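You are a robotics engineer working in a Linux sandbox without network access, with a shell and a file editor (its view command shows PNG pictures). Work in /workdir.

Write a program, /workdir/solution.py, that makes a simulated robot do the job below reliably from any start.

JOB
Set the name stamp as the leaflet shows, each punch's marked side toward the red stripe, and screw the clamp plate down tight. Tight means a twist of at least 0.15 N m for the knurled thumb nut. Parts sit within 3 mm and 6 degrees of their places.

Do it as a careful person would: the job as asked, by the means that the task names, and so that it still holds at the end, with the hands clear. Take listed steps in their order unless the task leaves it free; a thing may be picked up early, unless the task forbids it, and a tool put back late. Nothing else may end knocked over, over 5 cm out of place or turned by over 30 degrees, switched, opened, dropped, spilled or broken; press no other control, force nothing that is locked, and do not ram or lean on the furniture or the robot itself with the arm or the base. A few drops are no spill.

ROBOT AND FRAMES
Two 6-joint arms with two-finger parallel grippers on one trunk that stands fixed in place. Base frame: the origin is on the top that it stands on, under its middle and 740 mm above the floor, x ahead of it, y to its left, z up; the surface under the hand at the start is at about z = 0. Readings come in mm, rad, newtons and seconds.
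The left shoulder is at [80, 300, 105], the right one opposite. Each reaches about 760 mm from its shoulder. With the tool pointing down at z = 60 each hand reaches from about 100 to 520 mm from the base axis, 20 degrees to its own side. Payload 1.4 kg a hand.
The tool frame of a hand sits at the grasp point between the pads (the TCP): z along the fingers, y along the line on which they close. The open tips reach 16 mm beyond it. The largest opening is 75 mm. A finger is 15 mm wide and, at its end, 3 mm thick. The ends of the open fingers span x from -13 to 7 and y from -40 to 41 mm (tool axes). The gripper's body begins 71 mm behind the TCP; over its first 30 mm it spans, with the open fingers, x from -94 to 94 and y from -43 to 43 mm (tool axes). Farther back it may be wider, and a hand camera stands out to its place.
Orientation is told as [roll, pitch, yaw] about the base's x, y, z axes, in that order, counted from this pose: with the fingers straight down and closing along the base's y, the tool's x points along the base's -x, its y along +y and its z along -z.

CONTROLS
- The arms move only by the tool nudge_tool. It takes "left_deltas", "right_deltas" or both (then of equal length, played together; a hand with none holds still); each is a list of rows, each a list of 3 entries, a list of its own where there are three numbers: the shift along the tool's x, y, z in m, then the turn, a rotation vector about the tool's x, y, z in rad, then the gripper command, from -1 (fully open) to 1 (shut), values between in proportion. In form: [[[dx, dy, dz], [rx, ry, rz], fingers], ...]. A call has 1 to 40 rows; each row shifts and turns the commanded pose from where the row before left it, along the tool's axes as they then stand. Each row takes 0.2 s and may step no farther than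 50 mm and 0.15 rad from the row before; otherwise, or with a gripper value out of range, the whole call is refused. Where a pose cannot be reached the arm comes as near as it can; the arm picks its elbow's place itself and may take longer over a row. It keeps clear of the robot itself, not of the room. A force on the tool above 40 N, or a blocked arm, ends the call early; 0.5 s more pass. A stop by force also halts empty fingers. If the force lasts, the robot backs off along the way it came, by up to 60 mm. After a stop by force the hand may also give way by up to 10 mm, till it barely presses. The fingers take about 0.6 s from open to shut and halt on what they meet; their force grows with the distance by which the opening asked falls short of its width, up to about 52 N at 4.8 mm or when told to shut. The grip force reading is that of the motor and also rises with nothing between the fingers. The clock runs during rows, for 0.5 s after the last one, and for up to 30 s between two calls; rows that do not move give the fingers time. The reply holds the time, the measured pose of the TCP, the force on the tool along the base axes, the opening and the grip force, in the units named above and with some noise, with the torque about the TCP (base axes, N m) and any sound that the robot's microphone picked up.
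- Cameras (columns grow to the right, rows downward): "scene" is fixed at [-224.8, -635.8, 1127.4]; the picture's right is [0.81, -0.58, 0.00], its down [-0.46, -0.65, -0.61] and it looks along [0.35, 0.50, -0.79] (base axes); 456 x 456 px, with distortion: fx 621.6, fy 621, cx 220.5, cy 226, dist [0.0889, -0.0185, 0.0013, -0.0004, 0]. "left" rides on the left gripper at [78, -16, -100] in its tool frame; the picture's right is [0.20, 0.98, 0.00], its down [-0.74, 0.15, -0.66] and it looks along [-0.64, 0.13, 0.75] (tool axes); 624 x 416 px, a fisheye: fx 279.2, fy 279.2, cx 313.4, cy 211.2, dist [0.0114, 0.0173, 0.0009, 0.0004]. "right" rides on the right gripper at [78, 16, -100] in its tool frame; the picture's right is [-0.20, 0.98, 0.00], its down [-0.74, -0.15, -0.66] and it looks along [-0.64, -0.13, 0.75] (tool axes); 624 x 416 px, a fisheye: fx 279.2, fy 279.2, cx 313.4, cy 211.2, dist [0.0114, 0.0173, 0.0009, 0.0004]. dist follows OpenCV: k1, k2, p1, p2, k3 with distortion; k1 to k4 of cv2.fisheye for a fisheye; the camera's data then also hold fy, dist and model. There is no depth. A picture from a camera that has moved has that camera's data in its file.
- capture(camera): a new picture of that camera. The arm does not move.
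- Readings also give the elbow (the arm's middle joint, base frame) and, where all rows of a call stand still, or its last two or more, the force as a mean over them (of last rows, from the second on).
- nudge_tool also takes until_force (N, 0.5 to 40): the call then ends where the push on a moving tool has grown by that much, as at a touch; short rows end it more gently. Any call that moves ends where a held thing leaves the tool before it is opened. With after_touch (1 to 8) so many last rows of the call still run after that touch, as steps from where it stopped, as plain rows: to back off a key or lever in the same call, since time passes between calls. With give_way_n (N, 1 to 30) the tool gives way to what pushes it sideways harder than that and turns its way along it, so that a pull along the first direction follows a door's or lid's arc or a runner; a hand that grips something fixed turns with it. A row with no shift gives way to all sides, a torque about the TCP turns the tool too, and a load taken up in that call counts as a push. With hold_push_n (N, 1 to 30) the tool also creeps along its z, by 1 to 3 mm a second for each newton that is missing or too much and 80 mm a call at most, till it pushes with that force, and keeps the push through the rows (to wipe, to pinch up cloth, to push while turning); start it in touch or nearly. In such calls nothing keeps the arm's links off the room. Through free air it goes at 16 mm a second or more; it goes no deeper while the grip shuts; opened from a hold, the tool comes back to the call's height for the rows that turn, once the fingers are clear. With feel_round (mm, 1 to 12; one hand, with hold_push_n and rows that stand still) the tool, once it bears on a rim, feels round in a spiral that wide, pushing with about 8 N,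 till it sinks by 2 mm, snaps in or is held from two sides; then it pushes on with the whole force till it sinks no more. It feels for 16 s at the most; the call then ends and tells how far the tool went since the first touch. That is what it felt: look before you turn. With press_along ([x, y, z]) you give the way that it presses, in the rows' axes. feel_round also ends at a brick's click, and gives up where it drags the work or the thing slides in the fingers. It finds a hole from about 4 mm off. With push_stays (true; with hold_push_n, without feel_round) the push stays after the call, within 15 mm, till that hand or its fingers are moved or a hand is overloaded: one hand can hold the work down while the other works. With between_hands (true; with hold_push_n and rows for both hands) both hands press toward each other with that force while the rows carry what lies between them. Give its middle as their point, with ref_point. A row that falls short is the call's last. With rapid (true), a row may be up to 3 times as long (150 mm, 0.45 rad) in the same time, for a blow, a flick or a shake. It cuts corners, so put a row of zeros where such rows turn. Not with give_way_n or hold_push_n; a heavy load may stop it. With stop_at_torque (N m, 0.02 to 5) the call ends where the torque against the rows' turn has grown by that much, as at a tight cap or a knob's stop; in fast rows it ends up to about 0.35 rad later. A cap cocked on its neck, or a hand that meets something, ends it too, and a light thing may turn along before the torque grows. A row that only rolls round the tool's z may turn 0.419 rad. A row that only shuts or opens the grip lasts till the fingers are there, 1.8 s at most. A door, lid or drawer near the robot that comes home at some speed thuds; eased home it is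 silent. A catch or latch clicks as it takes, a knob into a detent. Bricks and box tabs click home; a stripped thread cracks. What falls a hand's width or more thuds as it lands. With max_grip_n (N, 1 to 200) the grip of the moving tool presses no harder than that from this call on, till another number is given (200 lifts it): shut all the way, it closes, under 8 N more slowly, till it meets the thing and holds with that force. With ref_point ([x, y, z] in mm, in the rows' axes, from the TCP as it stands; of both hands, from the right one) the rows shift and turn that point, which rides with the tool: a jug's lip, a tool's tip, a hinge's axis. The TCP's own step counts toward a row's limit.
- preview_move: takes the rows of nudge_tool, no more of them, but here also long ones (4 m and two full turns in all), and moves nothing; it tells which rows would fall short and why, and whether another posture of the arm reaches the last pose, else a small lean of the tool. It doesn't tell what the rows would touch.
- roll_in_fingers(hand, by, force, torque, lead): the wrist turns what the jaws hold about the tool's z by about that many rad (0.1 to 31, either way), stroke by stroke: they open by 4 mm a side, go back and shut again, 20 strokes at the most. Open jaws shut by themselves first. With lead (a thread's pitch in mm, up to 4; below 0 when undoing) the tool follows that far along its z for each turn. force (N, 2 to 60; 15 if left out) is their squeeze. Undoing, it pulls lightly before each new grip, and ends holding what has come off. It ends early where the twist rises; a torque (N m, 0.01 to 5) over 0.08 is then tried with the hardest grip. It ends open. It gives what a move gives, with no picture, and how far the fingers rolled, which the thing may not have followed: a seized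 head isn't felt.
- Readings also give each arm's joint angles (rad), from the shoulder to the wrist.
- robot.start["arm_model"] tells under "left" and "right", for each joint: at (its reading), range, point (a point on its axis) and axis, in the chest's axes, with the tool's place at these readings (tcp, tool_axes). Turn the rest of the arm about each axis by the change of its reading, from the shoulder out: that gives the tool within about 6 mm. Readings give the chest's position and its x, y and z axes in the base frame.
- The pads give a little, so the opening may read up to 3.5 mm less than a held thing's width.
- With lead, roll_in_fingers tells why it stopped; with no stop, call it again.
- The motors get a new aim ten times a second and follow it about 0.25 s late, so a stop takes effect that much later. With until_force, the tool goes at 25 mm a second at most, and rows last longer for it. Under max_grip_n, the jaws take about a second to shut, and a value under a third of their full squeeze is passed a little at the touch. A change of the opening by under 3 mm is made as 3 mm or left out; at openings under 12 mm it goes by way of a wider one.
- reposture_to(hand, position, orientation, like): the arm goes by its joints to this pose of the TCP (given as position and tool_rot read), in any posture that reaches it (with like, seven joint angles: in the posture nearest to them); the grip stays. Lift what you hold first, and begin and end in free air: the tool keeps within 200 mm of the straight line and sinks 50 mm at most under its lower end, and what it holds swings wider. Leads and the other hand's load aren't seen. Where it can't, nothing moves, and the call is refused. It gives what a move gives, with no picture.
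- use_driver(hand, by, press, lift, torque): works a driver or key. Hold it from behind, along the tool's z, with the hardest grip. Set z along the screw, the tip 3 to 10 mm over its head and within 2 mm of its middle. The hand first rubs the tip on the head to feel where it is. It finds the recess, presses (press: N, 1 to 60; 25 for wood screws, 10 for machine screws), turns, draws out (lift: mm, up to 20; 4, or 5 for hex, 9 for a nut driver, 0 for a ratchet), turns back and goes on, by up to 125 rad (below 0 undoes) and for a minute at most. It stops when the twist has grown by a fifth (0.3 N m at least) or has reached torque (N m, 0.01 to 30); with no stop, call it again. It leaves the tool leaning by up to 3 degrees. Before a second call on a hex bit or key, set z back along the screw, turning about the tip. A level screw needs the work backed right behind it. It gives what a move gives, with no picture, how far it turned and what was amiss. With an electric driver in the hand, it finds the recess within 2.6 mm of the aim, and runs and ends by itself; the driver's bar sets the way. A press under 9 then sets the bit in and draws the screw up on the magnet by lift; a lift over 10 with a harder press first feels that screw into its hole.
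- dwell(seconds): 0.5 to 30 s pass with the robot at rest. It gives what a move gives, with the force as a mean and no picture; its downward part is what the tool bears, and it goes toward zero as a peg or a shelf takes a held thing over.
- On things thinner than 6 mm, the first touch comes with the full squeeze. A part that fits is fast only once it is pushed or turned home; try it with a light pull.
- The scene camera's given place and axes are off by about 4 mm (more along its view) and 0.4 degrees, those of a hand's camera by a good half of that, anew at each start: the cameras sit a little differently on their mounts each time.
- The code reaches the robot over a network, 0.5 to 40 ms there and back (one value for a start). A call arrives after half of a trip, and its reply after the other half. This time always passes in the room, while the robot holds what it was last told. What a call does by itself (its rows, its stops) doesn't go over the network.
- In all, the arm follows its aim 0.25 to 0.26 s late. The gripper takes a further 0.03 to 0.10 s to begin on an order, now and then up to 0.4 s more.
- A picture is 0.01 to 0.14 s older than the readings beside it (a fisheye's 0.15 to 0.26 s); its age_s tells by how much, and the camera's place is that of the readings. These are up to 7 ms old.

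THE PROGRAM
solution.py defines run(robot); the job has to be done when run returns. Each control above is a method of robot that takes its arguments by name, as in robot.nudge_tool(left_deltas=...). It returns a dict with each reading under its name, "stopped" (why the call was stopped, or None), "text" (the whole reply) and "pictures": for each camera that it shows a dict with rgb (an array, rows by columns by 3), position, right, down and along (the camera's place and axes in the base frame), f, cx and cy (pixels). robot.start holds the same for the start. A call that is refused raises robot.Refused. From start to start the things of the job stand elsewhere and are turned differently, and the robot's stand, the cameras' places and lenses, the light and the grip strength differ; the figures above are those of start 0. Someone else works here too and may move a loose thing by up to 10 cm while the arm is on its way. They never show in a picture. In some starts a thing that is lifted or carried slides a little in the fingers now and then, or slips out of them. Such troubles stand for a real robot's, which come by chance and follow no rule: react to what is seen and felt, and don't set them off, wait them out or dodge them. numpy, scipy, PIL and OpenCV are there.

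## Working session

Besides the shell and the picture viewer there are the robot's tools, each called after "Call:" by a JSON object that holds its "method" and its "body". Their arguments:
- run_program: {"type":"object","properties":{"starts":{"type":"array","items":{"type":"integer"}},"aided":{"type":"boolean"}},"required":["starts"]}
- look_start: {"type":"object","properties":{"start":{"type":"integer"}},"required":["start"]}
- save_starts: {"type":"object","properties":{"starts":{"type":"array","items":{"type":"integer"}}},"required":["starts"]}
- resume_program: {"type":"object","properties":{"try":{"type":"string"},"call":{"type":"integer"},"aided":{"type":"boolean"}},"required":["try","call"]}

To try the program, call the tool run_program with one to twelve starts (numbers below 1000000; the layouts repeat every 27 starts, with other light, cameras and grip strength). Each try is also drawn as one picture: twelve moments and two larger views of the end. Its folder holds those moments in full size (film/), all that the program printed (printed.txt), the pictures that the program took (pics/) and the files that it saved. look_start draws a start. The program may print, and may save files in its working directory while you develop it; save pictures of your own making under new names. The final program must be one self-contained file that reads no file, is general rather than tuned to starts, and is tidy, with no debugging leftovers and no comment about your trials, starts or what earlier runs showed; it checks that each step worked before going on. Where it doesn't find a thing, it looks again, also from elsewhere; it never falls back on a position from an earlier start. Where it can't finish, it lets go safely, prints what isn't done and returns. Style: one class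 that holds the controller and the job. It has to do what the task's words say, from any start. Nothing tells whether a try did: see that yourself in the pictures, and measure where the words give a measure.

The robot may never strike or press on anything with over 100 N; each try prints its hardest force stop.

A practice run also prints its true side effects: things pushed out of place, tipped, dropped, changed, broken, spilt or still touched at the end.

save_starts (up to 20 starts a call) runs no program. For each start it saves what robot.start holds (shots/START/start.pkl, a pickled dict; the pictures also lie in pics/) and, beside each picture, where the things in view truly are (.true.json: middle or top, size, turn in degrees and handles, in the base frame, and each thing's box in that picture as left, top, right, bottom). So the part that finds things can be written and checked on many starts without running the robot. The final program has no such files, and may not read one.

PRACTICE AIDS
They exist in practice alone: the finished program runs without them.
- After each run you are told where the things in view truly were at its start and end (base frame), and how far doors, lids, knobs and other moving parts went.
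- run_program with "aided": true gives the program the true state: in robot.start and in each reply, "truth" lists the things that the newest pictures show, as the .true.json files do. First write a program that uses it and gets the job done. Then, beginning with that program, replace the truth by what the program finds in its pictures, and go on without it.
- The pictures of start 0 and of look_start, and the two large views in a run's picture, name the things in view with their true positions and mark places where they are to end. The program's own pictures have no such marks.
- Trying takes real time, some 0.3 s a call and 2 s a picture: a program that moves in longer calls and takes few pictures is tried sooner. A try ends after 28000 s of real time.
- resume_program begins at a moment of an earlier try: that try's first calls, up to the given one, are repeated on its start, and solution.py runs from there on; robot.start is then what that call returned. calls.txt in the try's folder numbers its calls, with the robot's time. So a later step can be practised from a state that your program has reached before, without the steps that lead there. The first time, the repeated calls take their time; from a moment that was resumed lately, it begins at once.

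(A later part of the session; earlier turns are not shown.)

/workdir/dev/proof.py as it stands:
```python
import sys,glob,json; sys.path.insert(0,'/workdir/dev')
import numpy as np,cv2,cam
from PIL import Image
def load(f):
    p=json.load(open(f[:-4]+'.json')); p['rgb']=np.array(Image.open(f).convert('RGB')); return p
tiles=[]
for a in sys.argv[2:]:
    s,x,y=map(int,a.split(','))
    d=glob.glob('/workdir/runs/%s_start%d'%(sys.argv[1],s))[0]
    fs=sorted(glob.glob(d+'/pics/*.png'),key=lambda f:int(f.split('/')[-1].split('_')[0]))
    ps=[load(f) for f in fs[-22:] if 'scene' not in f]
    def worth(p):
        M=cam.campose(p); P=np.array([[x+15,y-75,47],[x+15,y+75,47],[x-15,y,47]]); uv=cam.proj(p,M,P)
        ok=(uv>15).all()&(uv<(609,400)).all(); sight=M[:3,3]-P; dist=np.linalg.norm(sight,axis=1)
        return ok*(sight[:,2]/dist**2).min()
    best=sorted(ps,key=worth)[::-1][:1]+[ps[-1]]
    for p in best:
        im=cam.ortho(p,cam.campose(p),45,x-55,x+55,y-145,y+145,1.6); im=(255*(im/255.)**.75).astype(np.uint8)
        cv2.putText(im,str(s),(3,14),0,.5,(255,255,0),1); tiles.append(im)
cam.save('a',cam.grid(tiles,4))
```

View /workdir/v/a.png

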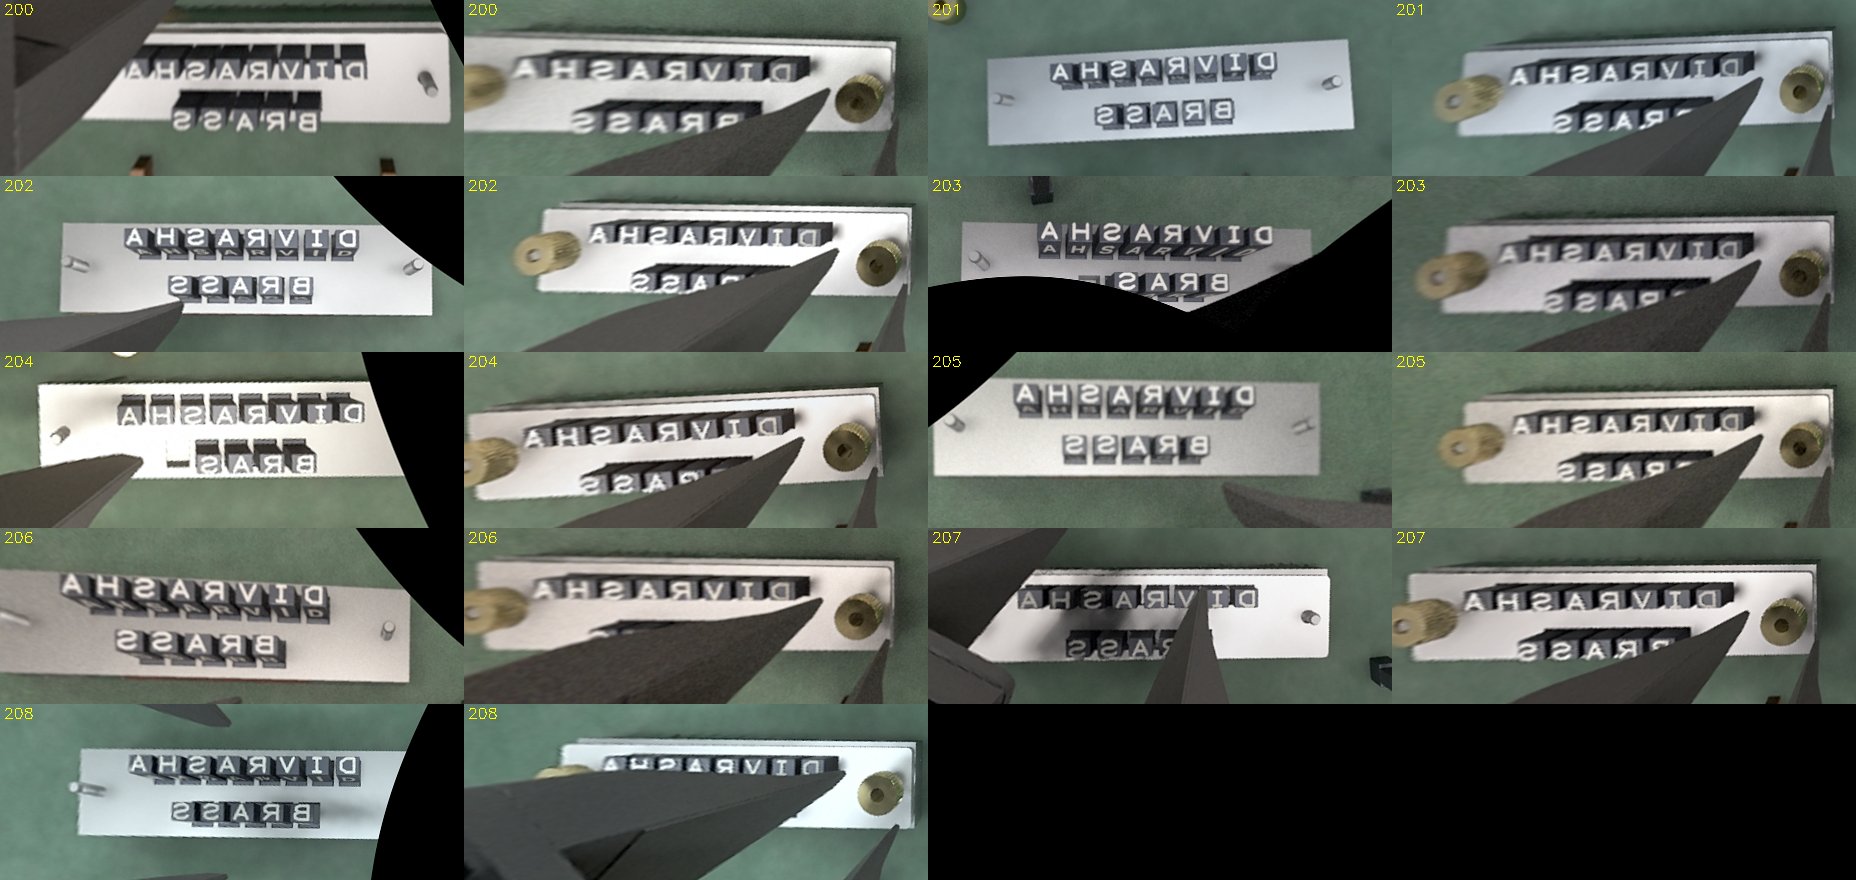

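Call:
{"method": "run_program", "body": {"starts": [209,210,211,212,213,214,215,216,217]}}

```text
start 209: the program ran to its end; ended at 1235 s after 650 calls; force stops 0; side effects: none; picture: runs/038_start209/film.png
truly, at the start (base frame, mm): letter punch middle [232.0, -313.0, 25.0], turned -91.0 degrees; letter punch middle [498.0, 151.0, 25.0], turned 175.0 degrees; letter punch middle [165.0, 268.0, 16.0], turned 28.0 degrees; letter punch middle [342.0, 257.0, 25.0], turned 91.0 degrees; letter punch middle [155.0, 74.0, 8.0], turned 4.0 degrees; letter punch middle [312.0, 192.0, 25.0], turned 110.0 degrees; letter punch middle [494.0, -253.0, 25.0], turned -168.0 degrees; letter punch middle [438.0, 288.0, 25.0], turned 12.0 degrees; letter punch middle [485.0, -177.0, 25.0], turned -137.0 degrees; letter punch middle [161.0, 140.0, 16.0], turned 93.0 degrees; letter punch middle [436.0, 146.0, 25.0], turned 84.0 degrees; letter punch middle [144.0, -205.0, 8.0], turned -80.0 degrees; letter punch middle [441.0, -62.0, 25.0], turned -117.0 degrees; clamp plate middle [260.0, 50.0, 22.0], turned -90.0 degrees; knurled thumb nut middle [498.0, 215.0, 14.0], turned -138.0 degrees; knurled thumb nut middle [450.0, 79.0, 14.0], turned 10.0 degrees
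truly, at the end (base frame, mm): letter punch middle [390.0, -16.0, 31.0], turned -90.0 degrees; letter punch middle [389.0, 3.0, 31.0], turned -90.0 degrees; letter punch middle [389.0, 22.0, 31.0], turned -90.0 degrees; letter punch middle [389.0, 41.0, 31.0], turned -90.0 degrees; letter punch middle [359.0, 51.0, 31.0], turned -90.0 degrees; letter punch middle [359.0, 69.0, 31.0], turned -90.0 degrees; letter punch middle [389.0, 98.0, 31.0], turned -90.0 degrees; letter punch middle [389.0, 60.0, 31.0], turned -90.0 degrees; letter punch middle [360.0, 12.0, 31.0], turned -90.0 degrees; letter punch middle [360.0, 32.0, 31.0], turned -90.0 degrees; letter punch middle [389.0, 117.0, 31.0], turned -90.0 degrees; letter punch middle [359.0, 89.0, 31.0], turned -90.0 degrees; letter punch middle [389.0, 79.0, 31.0], turned -90.0 degrees; clamp plate middle [374.0, 51.0, 30.0], turned -90.0 degrees; knurled thumb nut middle [374.0, 163.0, 38.0], turned -172.0 degrees; knurled thumb nut middle [375.0, -61.0, 38.0], turned 22.0 degrees

start 210: the program ran to its end; ended at 1149 s after 628 calls; force stops 0; side effects: none; picture: runs/038_start210/film.png
truly, at the start (base frame, mm): letter punch middle [233.0, -359.0, 25.0], turned -111.0 degrees; letter punch middle [491.0, 9.0, 25.0], turned -67.0 degrees; letter punch middle [220.0, 296.0, 25.0], turned -122.0 degrees; letter punch middle [407.0, 108.0, 25.0], turned -68.0 degrees; letter punch middle [207.0, -13.0, 25.0], turned 88.0 degrees; letter punch middle [462.0, 54.0, 25.0], turned 178.0 degrees; letter punch middle [439.0, -338.0, 25.0], turned 162.0 degrees; letter punch middle [419.0, 249.0, 25.0], turned -87.0 degrees; letter punch middle [312.0, -172.0, 25.0], turned 112.0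 degrees; letter punch middle [270.0, 315.0, 25.0], turned -70.0 degrees; letter punch middle [504.0, 85.0, 25.0], turned -52.0 degrees; letter punch middle [204.0, -261.0, 25.0], turned -34.0 degrees; letter punch middle [440.0, -124.0, 25.0], turned -23.0 degrees; clamp plate middle [260.0, -50.0, 22.0], turned -90.0 degrees; knurled thumb nut middle [467.0, -52.0, 14.0], turned -76.0 degrees; knurled thumb nut middle [476.0, -207.0, 14.0], turned -160.0 degrees
truly, at the end (base frame, mm): letter punch middle [390.0, -116.0, 31.0], turned -90.0 degrees; letter punch middle [390.0, -98.0, 31.0], turned -91.0 degrees; letter punch middle [390.0, -78.0, 31.0], turned -90.0 degrees; letter punch middle [390.0, -60.0, 31.0], turned -90.0 degrees; letter punch middle [360.0, -50.0, 31.0], turned -90.0 degrees; letter punch middle [360.0, -12.0, 31.0], turned -90.0 degrees; letter punch middle [390.0, -3.0, 31.0], turned -90.0 degrees; letter punch middle [390.0, 16.0, 31.0], turned -90.0 degrees; letter punch middle [360.0, -88.0, 31.0], turned -91.0 degrees; letter punch middle [360.0, -69.0, 31.0], turned -90.0 degrees; letter punch middle [390.0, -41.0, 31.0], turned -90.0 degrees; letter punch middle [390.0, -22.0, 31.0], turned -91.0 degrees; letter punch middle [360.0, -31.0, 31.0], turned -91.0 degrees; clamp plate middle [375.0, -51.0, 30.0], turned -90.0 degrees; knurled thumb nut middle [375.0, -162.0, 38.0], turned -20.0 degrees; knurled thumb nut middle [376.0, 62.0, 38.0], turned -84.0 degrees
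Trouble with the left nut: the nut was missed by the fingers.

start 211: the program ran to its end; ended at 1071 s after 608 calls; force stops 0; side effects: none; picture: runs/038_start211/film.png
truly, at the start (base frame, mm): letter punch middle [291.0, -217.0, 25.0], turned 117.0 degrees; letter punch middle [504.0, 355.0, 25.0], turned -72.0 degrees; letter punch middle [200.0, 243.0, 25.0], turned -22.0 degrees; letter punch middle [462.0, 306.0, 25.0], turned -74.0 degrees; letter punch middle [208.0, 167.0, 25.0], turned -104.0 degrees; letter punch middle [495.0, 116.0, 25.0], turned 0.0 degrees; letter punch middle [471.0, -97.0, 25.0], turned 66.0 degrees; letter punch middle [479.0, 432.0, 25.0], turned -169.0 degrees; letter punch middle [441.0, 91.0, 25.0], turned -51.0 degrees; letter punch middle [148.0, 467.0, 8.0], turned 161.0 degrees; letter punch middle [316.0, 285.0, 25.0], turned 91.0 degrees; letter punch middle [175.0, -69.0, 16.0], turned 90.0 degrees; letter punch middle [311.0, 164.0, 25.0], turned -148.0 degrees; clamp plate middle [260.0, 150.0, 22.0], turned -90.0 degrees; knurled thumb nut middle [467.0, 207.0, 14.0], turned -129.0 degrees; knurled thumb nut middle [423.0, -31.0, 14.0], turned 4.0 degrees
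truly, at the end (base frame, mm): letter punch middle [389.0, 84.0, 31.0], turned -91.0 degrees; letter punch middle [389.0, 103.0, 31.0], turned -90.0 degrees; letter punch middle [389.0, 122.0, 31.0], turned -90.0 degrees; letter punch middle [389.0, 141.0, 31.0], turned -90.0 degrees; letter punch middle [359.0, 150.0, 31.0], turned -90.0 degrees; letter punch middle [359.0, 169.0, 31.0], turned -90.0 degrees; letter punch middle [389.0, 198.0, 31.0], turned -90.0 degrees; letter punch middle [389.0, 217.0, 31.0], turned -89.0 degrees; letter punch middle [359.0, 112.0, 31.0], turned -90.0 degrees; letter punch middle [359.0, 131.0, 31.0], turned -90.0 degrees; letter punch middle [389.0, 160.0, 31.0], turned -90.0 degrees; letter punch middle [389.0, 179.0, 31.0], turned -90.0 degrees; letter punch middle [359.0, 188.0, 31.0], turned -90.0 degrees; clamp plate middle [374.0, 151.0, 30.0], turned -90.0 degrees; knurled thumb nut middle [374.0, 262.0, 38.0], turned -130.0 degrees; knurled thumb nut middle [375.0, 38.0, 38.0], turned 85.0 degrees

start 212: the program ran to its end; ended at 1059 s after 569 calls; force stops 0; side effects: none; picture: runs/038_start212/film.png
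truly, at the start (base frame, mm): letter punch middle [224.0, -215.0, 25.0], turned 169.0 degrees; letter punch middle [365.0, 162.0, 25.0], turned -126.0 degrees; letter punch middle [162.0, -51.0, 16.0], turned -67.0 degrees; letter punch middle [501.0, 39.0, 25.0], turned -59.0 degrees; letter punch middle [205.0, -373.0, 25.0], turned 57.0 degrees; letter punch middle [438.0, -98.0, 25.0], turned -3.0 degrees; letter punch middle [436.0, -308.0, 25.0], turned 47.0 degrees; letter punch middle [408.0, 204.0, 25.0], turned -127.0 degrees; letter punch middle [502.0, -278.0, 25.0], turned 38.0 degrees; letter punch middle [264.0, 262.0, 25.0], turned 87.0 degrees; letter punch middle [314.0, -37.0, 25.0], turned 74.0 degrees; letter punch middle [285.0, -358.0, 25.0], turned -40.0 degrees; letter punch middle [427.0, -183.0, 25.0], turned 179.0 degrees; clamp plate middle [260.0, -50.0, 22.0], turned -90.0 degrees; knurled thumb nut middle [466.0, 178.0, 14.0], turned 41.0 degrees; knurled thumb nut middle [477.0, -160.0, 14.0], turned -153.0 degrees
truly, at the end (base frame, mm): letter punch middle [389.0, -116.0, 31.0], turned -90.0 degrees; letter punch middle [389.0, -97.0, 31.0], turned -90.0 degrees; letter punch middle [389.0, -79.0, 31.0], turned -90.0 degrees; letter punch middle [390.0, -60.0, 31.0], turned -90.0 degrees; letter punch middle [389.0, -40.0, 31.0], turned -90.0 degrees; letter punch middle [360.0, -12.0, 31.0], turned -91.0 degrees; letter punch middle [390.0, -2.0, 31.0], turned -90.0 degrees; letter punch middle [390.0, 16.0, 31.0], turned -90.0 degrees; letter punch middle [359.0, -88.0, 31.0], turned -90.0 degrees; letter punch middle [359.0, -69.0, 31.0], turned -90.0 degrees; letter punch middle [360.0, -50.0, 31.0], turned -90.0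 degrees; letter punch middle [360.0, -31.0, 31.0], turned -90.0 degrees; letter punch middle [390.0, -21.0, 31.0], turned -90.0 degrees; clamp plate middle [375.0, -50.0, 30.0], turned -90.0 degrees; knurled thumb nut middle [375.0, 62.0, 38.0], turned 8.0 degrees; knurled thumb nut middle [375.0, -162.0, 38.0], turned 39.0 degrees

start 213: the program ran to its end; ended at 1064 s after 591 calls; force stops 0; side effects: none; picture: runs/038_start213/film.png
truly, at the start (base frame, mm): letter punch middle [188.0, -350.0, 25.0], turned -82.0 degrees; letter punch middle [437.0, 72.0, 25.0], turned 104.0 degrees; letter punch middle [225.0, 271.0, 25.0], turned -82.0 degrees; letter punch middle [483.0, 175.0, 25.0], turned 67.0 degrees; letter punch middle [189.0, -61.0, 25.0], turned -147.0 degrees; letter punch middle [434.0, -72.0, 25.0], turned -109.0 degrees; letter punch middle [418.0, -338.0, 25.0], turned 140.0 degrees; letter punch middle [354.0, 241.0, 25.0], turned 72.0 degrees; letter punch middle [445.0, -151.0, 25.0], turned -28.0 degrees; letter punch middle [169.0, 65.0, 16.0], turned -29.0 degrees; letter punch middle [315.0, -48.0, 25.0], turned -33.0 degrees; letter punch middle [170.0, -208.0, 16.0], turned 30.0 degrees; letter punch middle [315.0, -81.0, 25.0], turned -100.0 degrees; clamp plate middle [260.0, -50.0, 22.0], turned -90.0 degrees; knurled thumb nut middle [325.0, 132.0, 14.0], turned 88.0 degrees; knurled thumb nut middle [400.0, -220.0, 14.0], turned 49.0 degrees
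truly, at the end (base frame, mm): letter punch middle [390.0, -116.0, 31.0], turned -90.0 degrees; letter punch middle [390.0, -98.0, 31.0], turned -90.0 degrees; letter punch middle [390.0, -79.0, 31.0], turned -90.0 degrees; letter punch middle [360.0, -69.0, 31.0], turned -90.0 degrees; letter punch middle [390.0, -40.0, 31.0], turned -90.0 degrees; letter punch middle [360.0, -31.0, 31.0], turned -90.0 degrees; letter punch middle [390.0, -3.0, 31.0], turned -90.0 degrees; letter punch middle [360.0, -50.0, 31.0], turned -90.0 degrees; letter punch middle [360.0, -88.0, 31.0], turned -90.0 degrees; letter punch middle [390.0, -60.0, 31.0], turned -90.0 degrees; letter punch middle [390.0, 17.0, 31.0], turned -90.0 degrees; letter punch middle [360.0, -12.0, 31.0], turned -90.0 degrees; letter punch middle [390.0, -22.0, 31.0], turned -90.0 degrees; clamp plate middle [375.0, -50.0, 30.0], turned -90.0 degrees; knurled thumb nut middle [375.0, 62.0, 38.0], turned 103.0 degrees; knurled thumb nut middle [375.0, -162.0, 38.0], turned 50.0 degrees

start 214: the program ran to its end; ended at 1521 s after 804 calls; force stops 0; side effects: none; picture: runs/038_start214/film.png
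truly, at the start (base frame, mm): letter punch middle [271.0, -275.0, 25.0], turned 113.0 degrees; letter punch middle [521.0, 105.0, 8.0], turned 83.0 degrees; letter punch middle [196.0, 389.0, 25.0], turned -165.0 degrees; letter punch middle [492.0, 223.0, 25.0], turned 55.0 degrees; letter punch middle [210.0, -275.0, 25.0], turned 148.0 degrees; letter punch middle [383.0, 282.0, 25.0], turned 67.0 degrees; letter punch middle [502.0, -203.0, 25.0], turned -154.0 degrees; letter punch middle [378.0, 364.0, 25.0], turned 53.0 degrees; letter punch middle [486.0, -74.0, 25.0], turned 117.0 degrees; letter punch middle [271.0, 385.0, 25.0], turned 157.0 degrees; letter punch middle [313.0, 199.0, 25.0], turned -21.0 degrees; letter punch middle [152.0, -128.0, 8.0], turned 70.0 degrees; letter punch middle [444.0, 2.0, 25.0], turned -86.0 degrees; clamp plate middle [260.0, 50.0, 22.0], turned -90.0 degrees; knurled thumb nut middle [437.0, 278.0, 14.0], turned -142.0 degrees; knurled thumb nut middle [475.0, -34.0, 14.0], turned -88.0 degrees
truly, at the end (base frame, mm): letter punch middle [390.0, -17.0, 31.0], turned -90.0 degrees; letter punch middle [390.0, 3.0, 31.0], turned -90.0 degrees; letter punch middle [390.0, 21.0, 31.0], turned -90.0 degrees; letter punch middle [389.0, 41.0, 31.0], turned -90.0 degrees; letter punch middle [359.0, 50.0, 31.0], turned -90.0 degrees; letter punch middle [360.0, 69.0, 31.0], turned -90.0 degrees; letter punch middle [390.0, 97.0, 31.0], turned -90.0 degrees; letter punch middle [389.0, 59.0, 31.0], turned -90.0 degrees; letter punch middle [359.0, 12.0, 31.0], turned -90.0 degrees; letter punch middle [359.0, 31.0, 31.0], turned -90.0 degrees; letter punch middle [390.0, 117.0, 31.0], turned -90.0 degrees; letter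 punch middle [360.0, 88.0, 31.0], turned -89.0 degrees; letter punch middle [390.0, 78.0, 31.0], turned -90.0 degrees; clamp plate middle [374.0, 50.0, 30.0], turned -90.0 degrees; knurled thumb nut middle [375.0, 162.0, 38.0], turned -169.0 degrees; knurled thumb nut middle [375.0, -62.0, 38.0], turned 97.0 degrees
Trouble with punch 1 of line 1: stopped in row 8 (right hand): the held thing left the tool; the commanded pose is now the measured one.
Trouble with punch 2 of line 1: stopped in row 10 (left hand): the held thing left the tool; the commanded pose is now the measured one.
Trouble with punch 7 of line 1: stopped in row 8 (right hand): the held thing left the tool; the commanded pose is now the measured one.
Trouble with punch 7 of line 1: the punch is no longer where it was seen.

start 215: the program ran to its end; ended at 1191 s after 622 calls; force stops 0; side effects: none; picture: runs/038_start215/film.png
truly, at the start (base frame, mm): letter punch middle [114.0, -48.0, 16.0], turned 17.0 degrees; letter punch middle [433.0, 212.0, 25.0], turned -23.0 degrees; letter punch middle [202.0, 367.0, 25.0], turned -134.0 degrees; letter punch middle [294.0, 232.0, 25.0], turned 179.0 degrees; letter punch middle [210.0, -280.0, 25.0], turned -49.0 degrees; letter punch middle [323.0, 208.0, 25.0], turned 11.0 degrees; letter punch middle [296.0, -343.0, 25.0], turned -106.0 degrees; letter punch middle [359.0, 238.0, 25.0], turned 117.0 degrees; letter punch middle [372.0, -188.0, 25.0], turned 98.0 degrees; letter punch middle [147.0, 206.0, 25.0], turned 77.0 degrees; letter punch middle [408.0, 131.0, 25.0], turned -45.0 degrees; letter punch middle [203.0, -401.0, 8.0], turned -14.0 degrees; letter punch middle [446.0, -210.0, 25.0], turned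 -51.0 degrees; clamp plate middle [210.0, 0.0, 22.0], turned -90.0 degrees; knurled thumb nut middle [395.0, 200.0, 14.0], turned 90.0 degrees; knurled thumb nut middle [406.0, 21.0, 14.0], turned 81.0 degrees
truly, at the end (base frame, mm): letter punch middle [339.0, -67.0, 31.0], turned -90.0 degrees; letter punch middle [340.0, -48.0, 31.0], turned -90.0 degrees; letter punch middle [339.0, -29.0, 31.0], turned -90.0 degrees; letter punch middle [339.0, -9.0, 31.0], turned -90.0 degrees; letter punch middle [310.0, 0.0, 31.0], turned -90.0 degrees; letter punch middle [340.0, 28.0, 31.0], turned -90.0 degrees; letter punch middle [340.0, 48.0, 31.0], turned -90.0 degrees; letter punch middle [340.0, 67.0, 31.0], turned -90.0 degrees; letter punch middle [309.0, -38.0, 31.0], turned -89.0 degrees; letter punch middle [310.0, -19.0, 31.0], turned -90.0 degrees; letter punch middle [340.0, 10.0, 31.0], turned -90.0 degrees; letter punch middle [310.0, 38.0, 31.0], turned -90.0 degrees; letter punch middle [310.0, 19.0, 31.0], turned -89.0 degrees; clamp plate middle [324.0, 0.0, 30.0], turned -90.0 degrees; knurled thumb nut middle [325.0, 112.0, 38.0], turned 65.0 degrees; knurled thumb nut middle [324.0, -112.0, 38.0], turned 66.0 degrees

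start 216: the program ran to its end; ended at 1216 s after 652 calls; force stops 0; side effects: none; picture: runs/038_start216/film.png
truly, at the start (base frame, mm): letter punch middle [223.0, -336.0, 25.0], turned -54.0 degrees; letter punch middle [398.0, 201.0, 25.0], turned -53.0 degrees; letter punch middle [160.0, 103.0, 16.0], turned -21.0 degrees; letter punch middle [318.0, 99.0, 25.0], turned 90.0 degrees; letter punch middle [170.0, -259.0, 16.0], turned -154.0 degrees; letter punch middle [342.0, 156.0, 25.0], turned 174.0 degrees; letter punch middle [493.0, -276.0, 25.0], turned 100.0 degrees; letter punch middle [437.0, 258.0, 25.0], turned -17.0 degrees; letter punch middle [444.0, 96.0, 25.0], turned 41.0 degrees; letter punch middle [236.0, 225.0, 25.0], turned 177.0 degrees; letter punch middle [477.0, -12.0, 25.0], turned -133.0 degrees; letter punch middle [165.0, -53.0, 16.0], turned -60.0 degrees; letter punch middle [442.0, 15.0, 25.0], turned -61.0 degrees; clamp plate middle [260.0, 0.0, 22.0], turned -90.0 degrees; knurled thumb nut middle [488.0, 32.0, 14.0], turned 168.0 degrees; knurled thumb nut middle [467.0, -143.0, 14.0], turned 55.0 degrees
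truly, at the end (base frame, mm): letter punch middle [390.0, -66.0, 31.0], turned -90.0 degrees; letter punch middle [390.0, -47.0, 31.0], turned -90.0 degrees; letter punch middle [390.0, -28.0, 31.0], turned -90.0 degrees; letter punch middle [389.0, -9.0, 31.0], turned -90.0 degrees; letter punch middle [360.0, 0.0, 31.0], turned -90.0 degrees; letter punch middle [359.0, 39.0, 31.0], turned -90.0 degrees; letter punch middle [389.0, 48.0, 31.0], turned -90.0 degrees; letter punch middle [389.0, 67.0, 31.0], turned -90.0 degrees; letter punch middle [360.0, -38.0, 31.0], turned -90.0 degrees; letter punch middle [360.0, -19.0, 31.0], turned -90.0 degrees; letter punch middle [389.0, 10.0, 31.0], turned -90.0 degrees; letter punch middle [389.0, 29.0, 31.0], turned -90.0 degrees; letter punch middle [360.0, 19.0, 31.0], turned -90.0 degrees; clamp plate middle [374.0, 1.0, 30.0], turned -90.0 degrees; knurled thumb nut middle [375.0, -112.0, 38.0], turned -89.0 degrees; knurled thumb nut middle [375.0, 112.0, 38.0], turned -110.0 degrees
Trouble with the left nut: stopped in row 9 (right hand): the held thing left the tool; the commanded pose is now the measured one.

start 217: the program ran to its end; ended at 1315 s after 694 calls; force stops 0; side effects: none; picture: runs/038_start217/film.png
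truly, at the start (base frame, mm): letter punch middle [184.0, -231.0, 25.0], turned 152.0 degrees; letter punch middle [267.0, 23.0, 25.0], turned -75.0 degrees; letter punch middle [118.0, 195.0, 16.0], turned -99.0 degrees; letter punch middle [390.0, 223.0, 25.0], turned -118.0 degrees; letter punch middle [158.0, 16.0, 25.0], turned -155.0 degrees; letter punch middle [266.0, 123.0, 25.0], turned -116.0 degrees; letter punch middle [347.0, -215.0, 25.0], turned 158.0 degrees; letter punch middle [340.0, 395.0, 25.0], turned 104.0 degrees; letter punch middle [389.0, -51.0, 25.0], turned -162.0 degrees; letter punch middle [240.0, 458.0, 25.0], turned 69.0 degrees; letter punch middle [397.0, 115.0, 25.0], turned -47.0 degrees; letter punch middle [179.0, -79.0, 25.0], turned -161.0 degrees; letter punch middle [398.0, -110.0, 25.0], turned 76.0 degrees; clamp plate middle [210.0, 100.0, 22.0], turned -90.0 degrees; knurled thumb nut middle [428.0, 273.0, 14.0], turned 11.0 degrees; knurled thumb nut middle [403.0, 63.0, 14.0], turned -179.0 degrees
truly, at the end (base frame, mm): letter punch middle [339.0, 34.0, 31.0], turned -91.0 degrees; letter punch middle [340.0, 53.0, 31.0], turned -90.0 degrees; letter punch middle [340.0, 72.0, 31.0], turned -90.0 degrees; letter punch middle [310.0, 82.0, 31.0], turned -91.0 degrees; letter punch middle [340.0, 110.0, 31.0], turned -91.0 degrees; letter punch middle [340.0, 129.0, 31.0], turned -91.0 degrees; letter punch middle [340.0, 148.0, 31.0], turned -91.0 degrees; letter punch middle [310.0, 101.0, 31.0], turned -90.0 degrees; letter punch middle [310.0, 63.0, 31.0], turned -91.0 degrees; letter punch middle [340.0, 91.0, 31.0], turned -91.0 degrees; letter punch middle [340.0, 167.0, 31.0], turned -91.0 degrees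; letter punch middle [310.0, 120.0, 31.0], turned -90.0 degrees; letter punch middle [310.0, 139.0, 31.0], turned -90.0 degrees; clamp plate middle [325.0, 101.0, 30.0], turned -91.0 degrees; knurled thumb nut middle [326.0, 213.0, 38.0], turned -168.0 degrees; knurled thumb nut middle [324.0, -11.0, 38.0], turned 31.0 degrees
Trouble with punch 5 of line 1: stopped in row 11 (left hand): the held thing left the tool; the commanded pose is now the measured one.
Trouble with punch 5 of line 1: stopped in row 9 (left hand): the held thing left the tool; the commanded pose is now the measured one.
```

```bash
cd /workdir && python3 dev/proof.py 038 209,375,50 210,375,-50 211,375,150 212,375,-50 213,375,-50 214,375,50 215,325,0 216,375,0 217,325,100; cp solution.py dev/final_037.py
```

```text
(no output)
```

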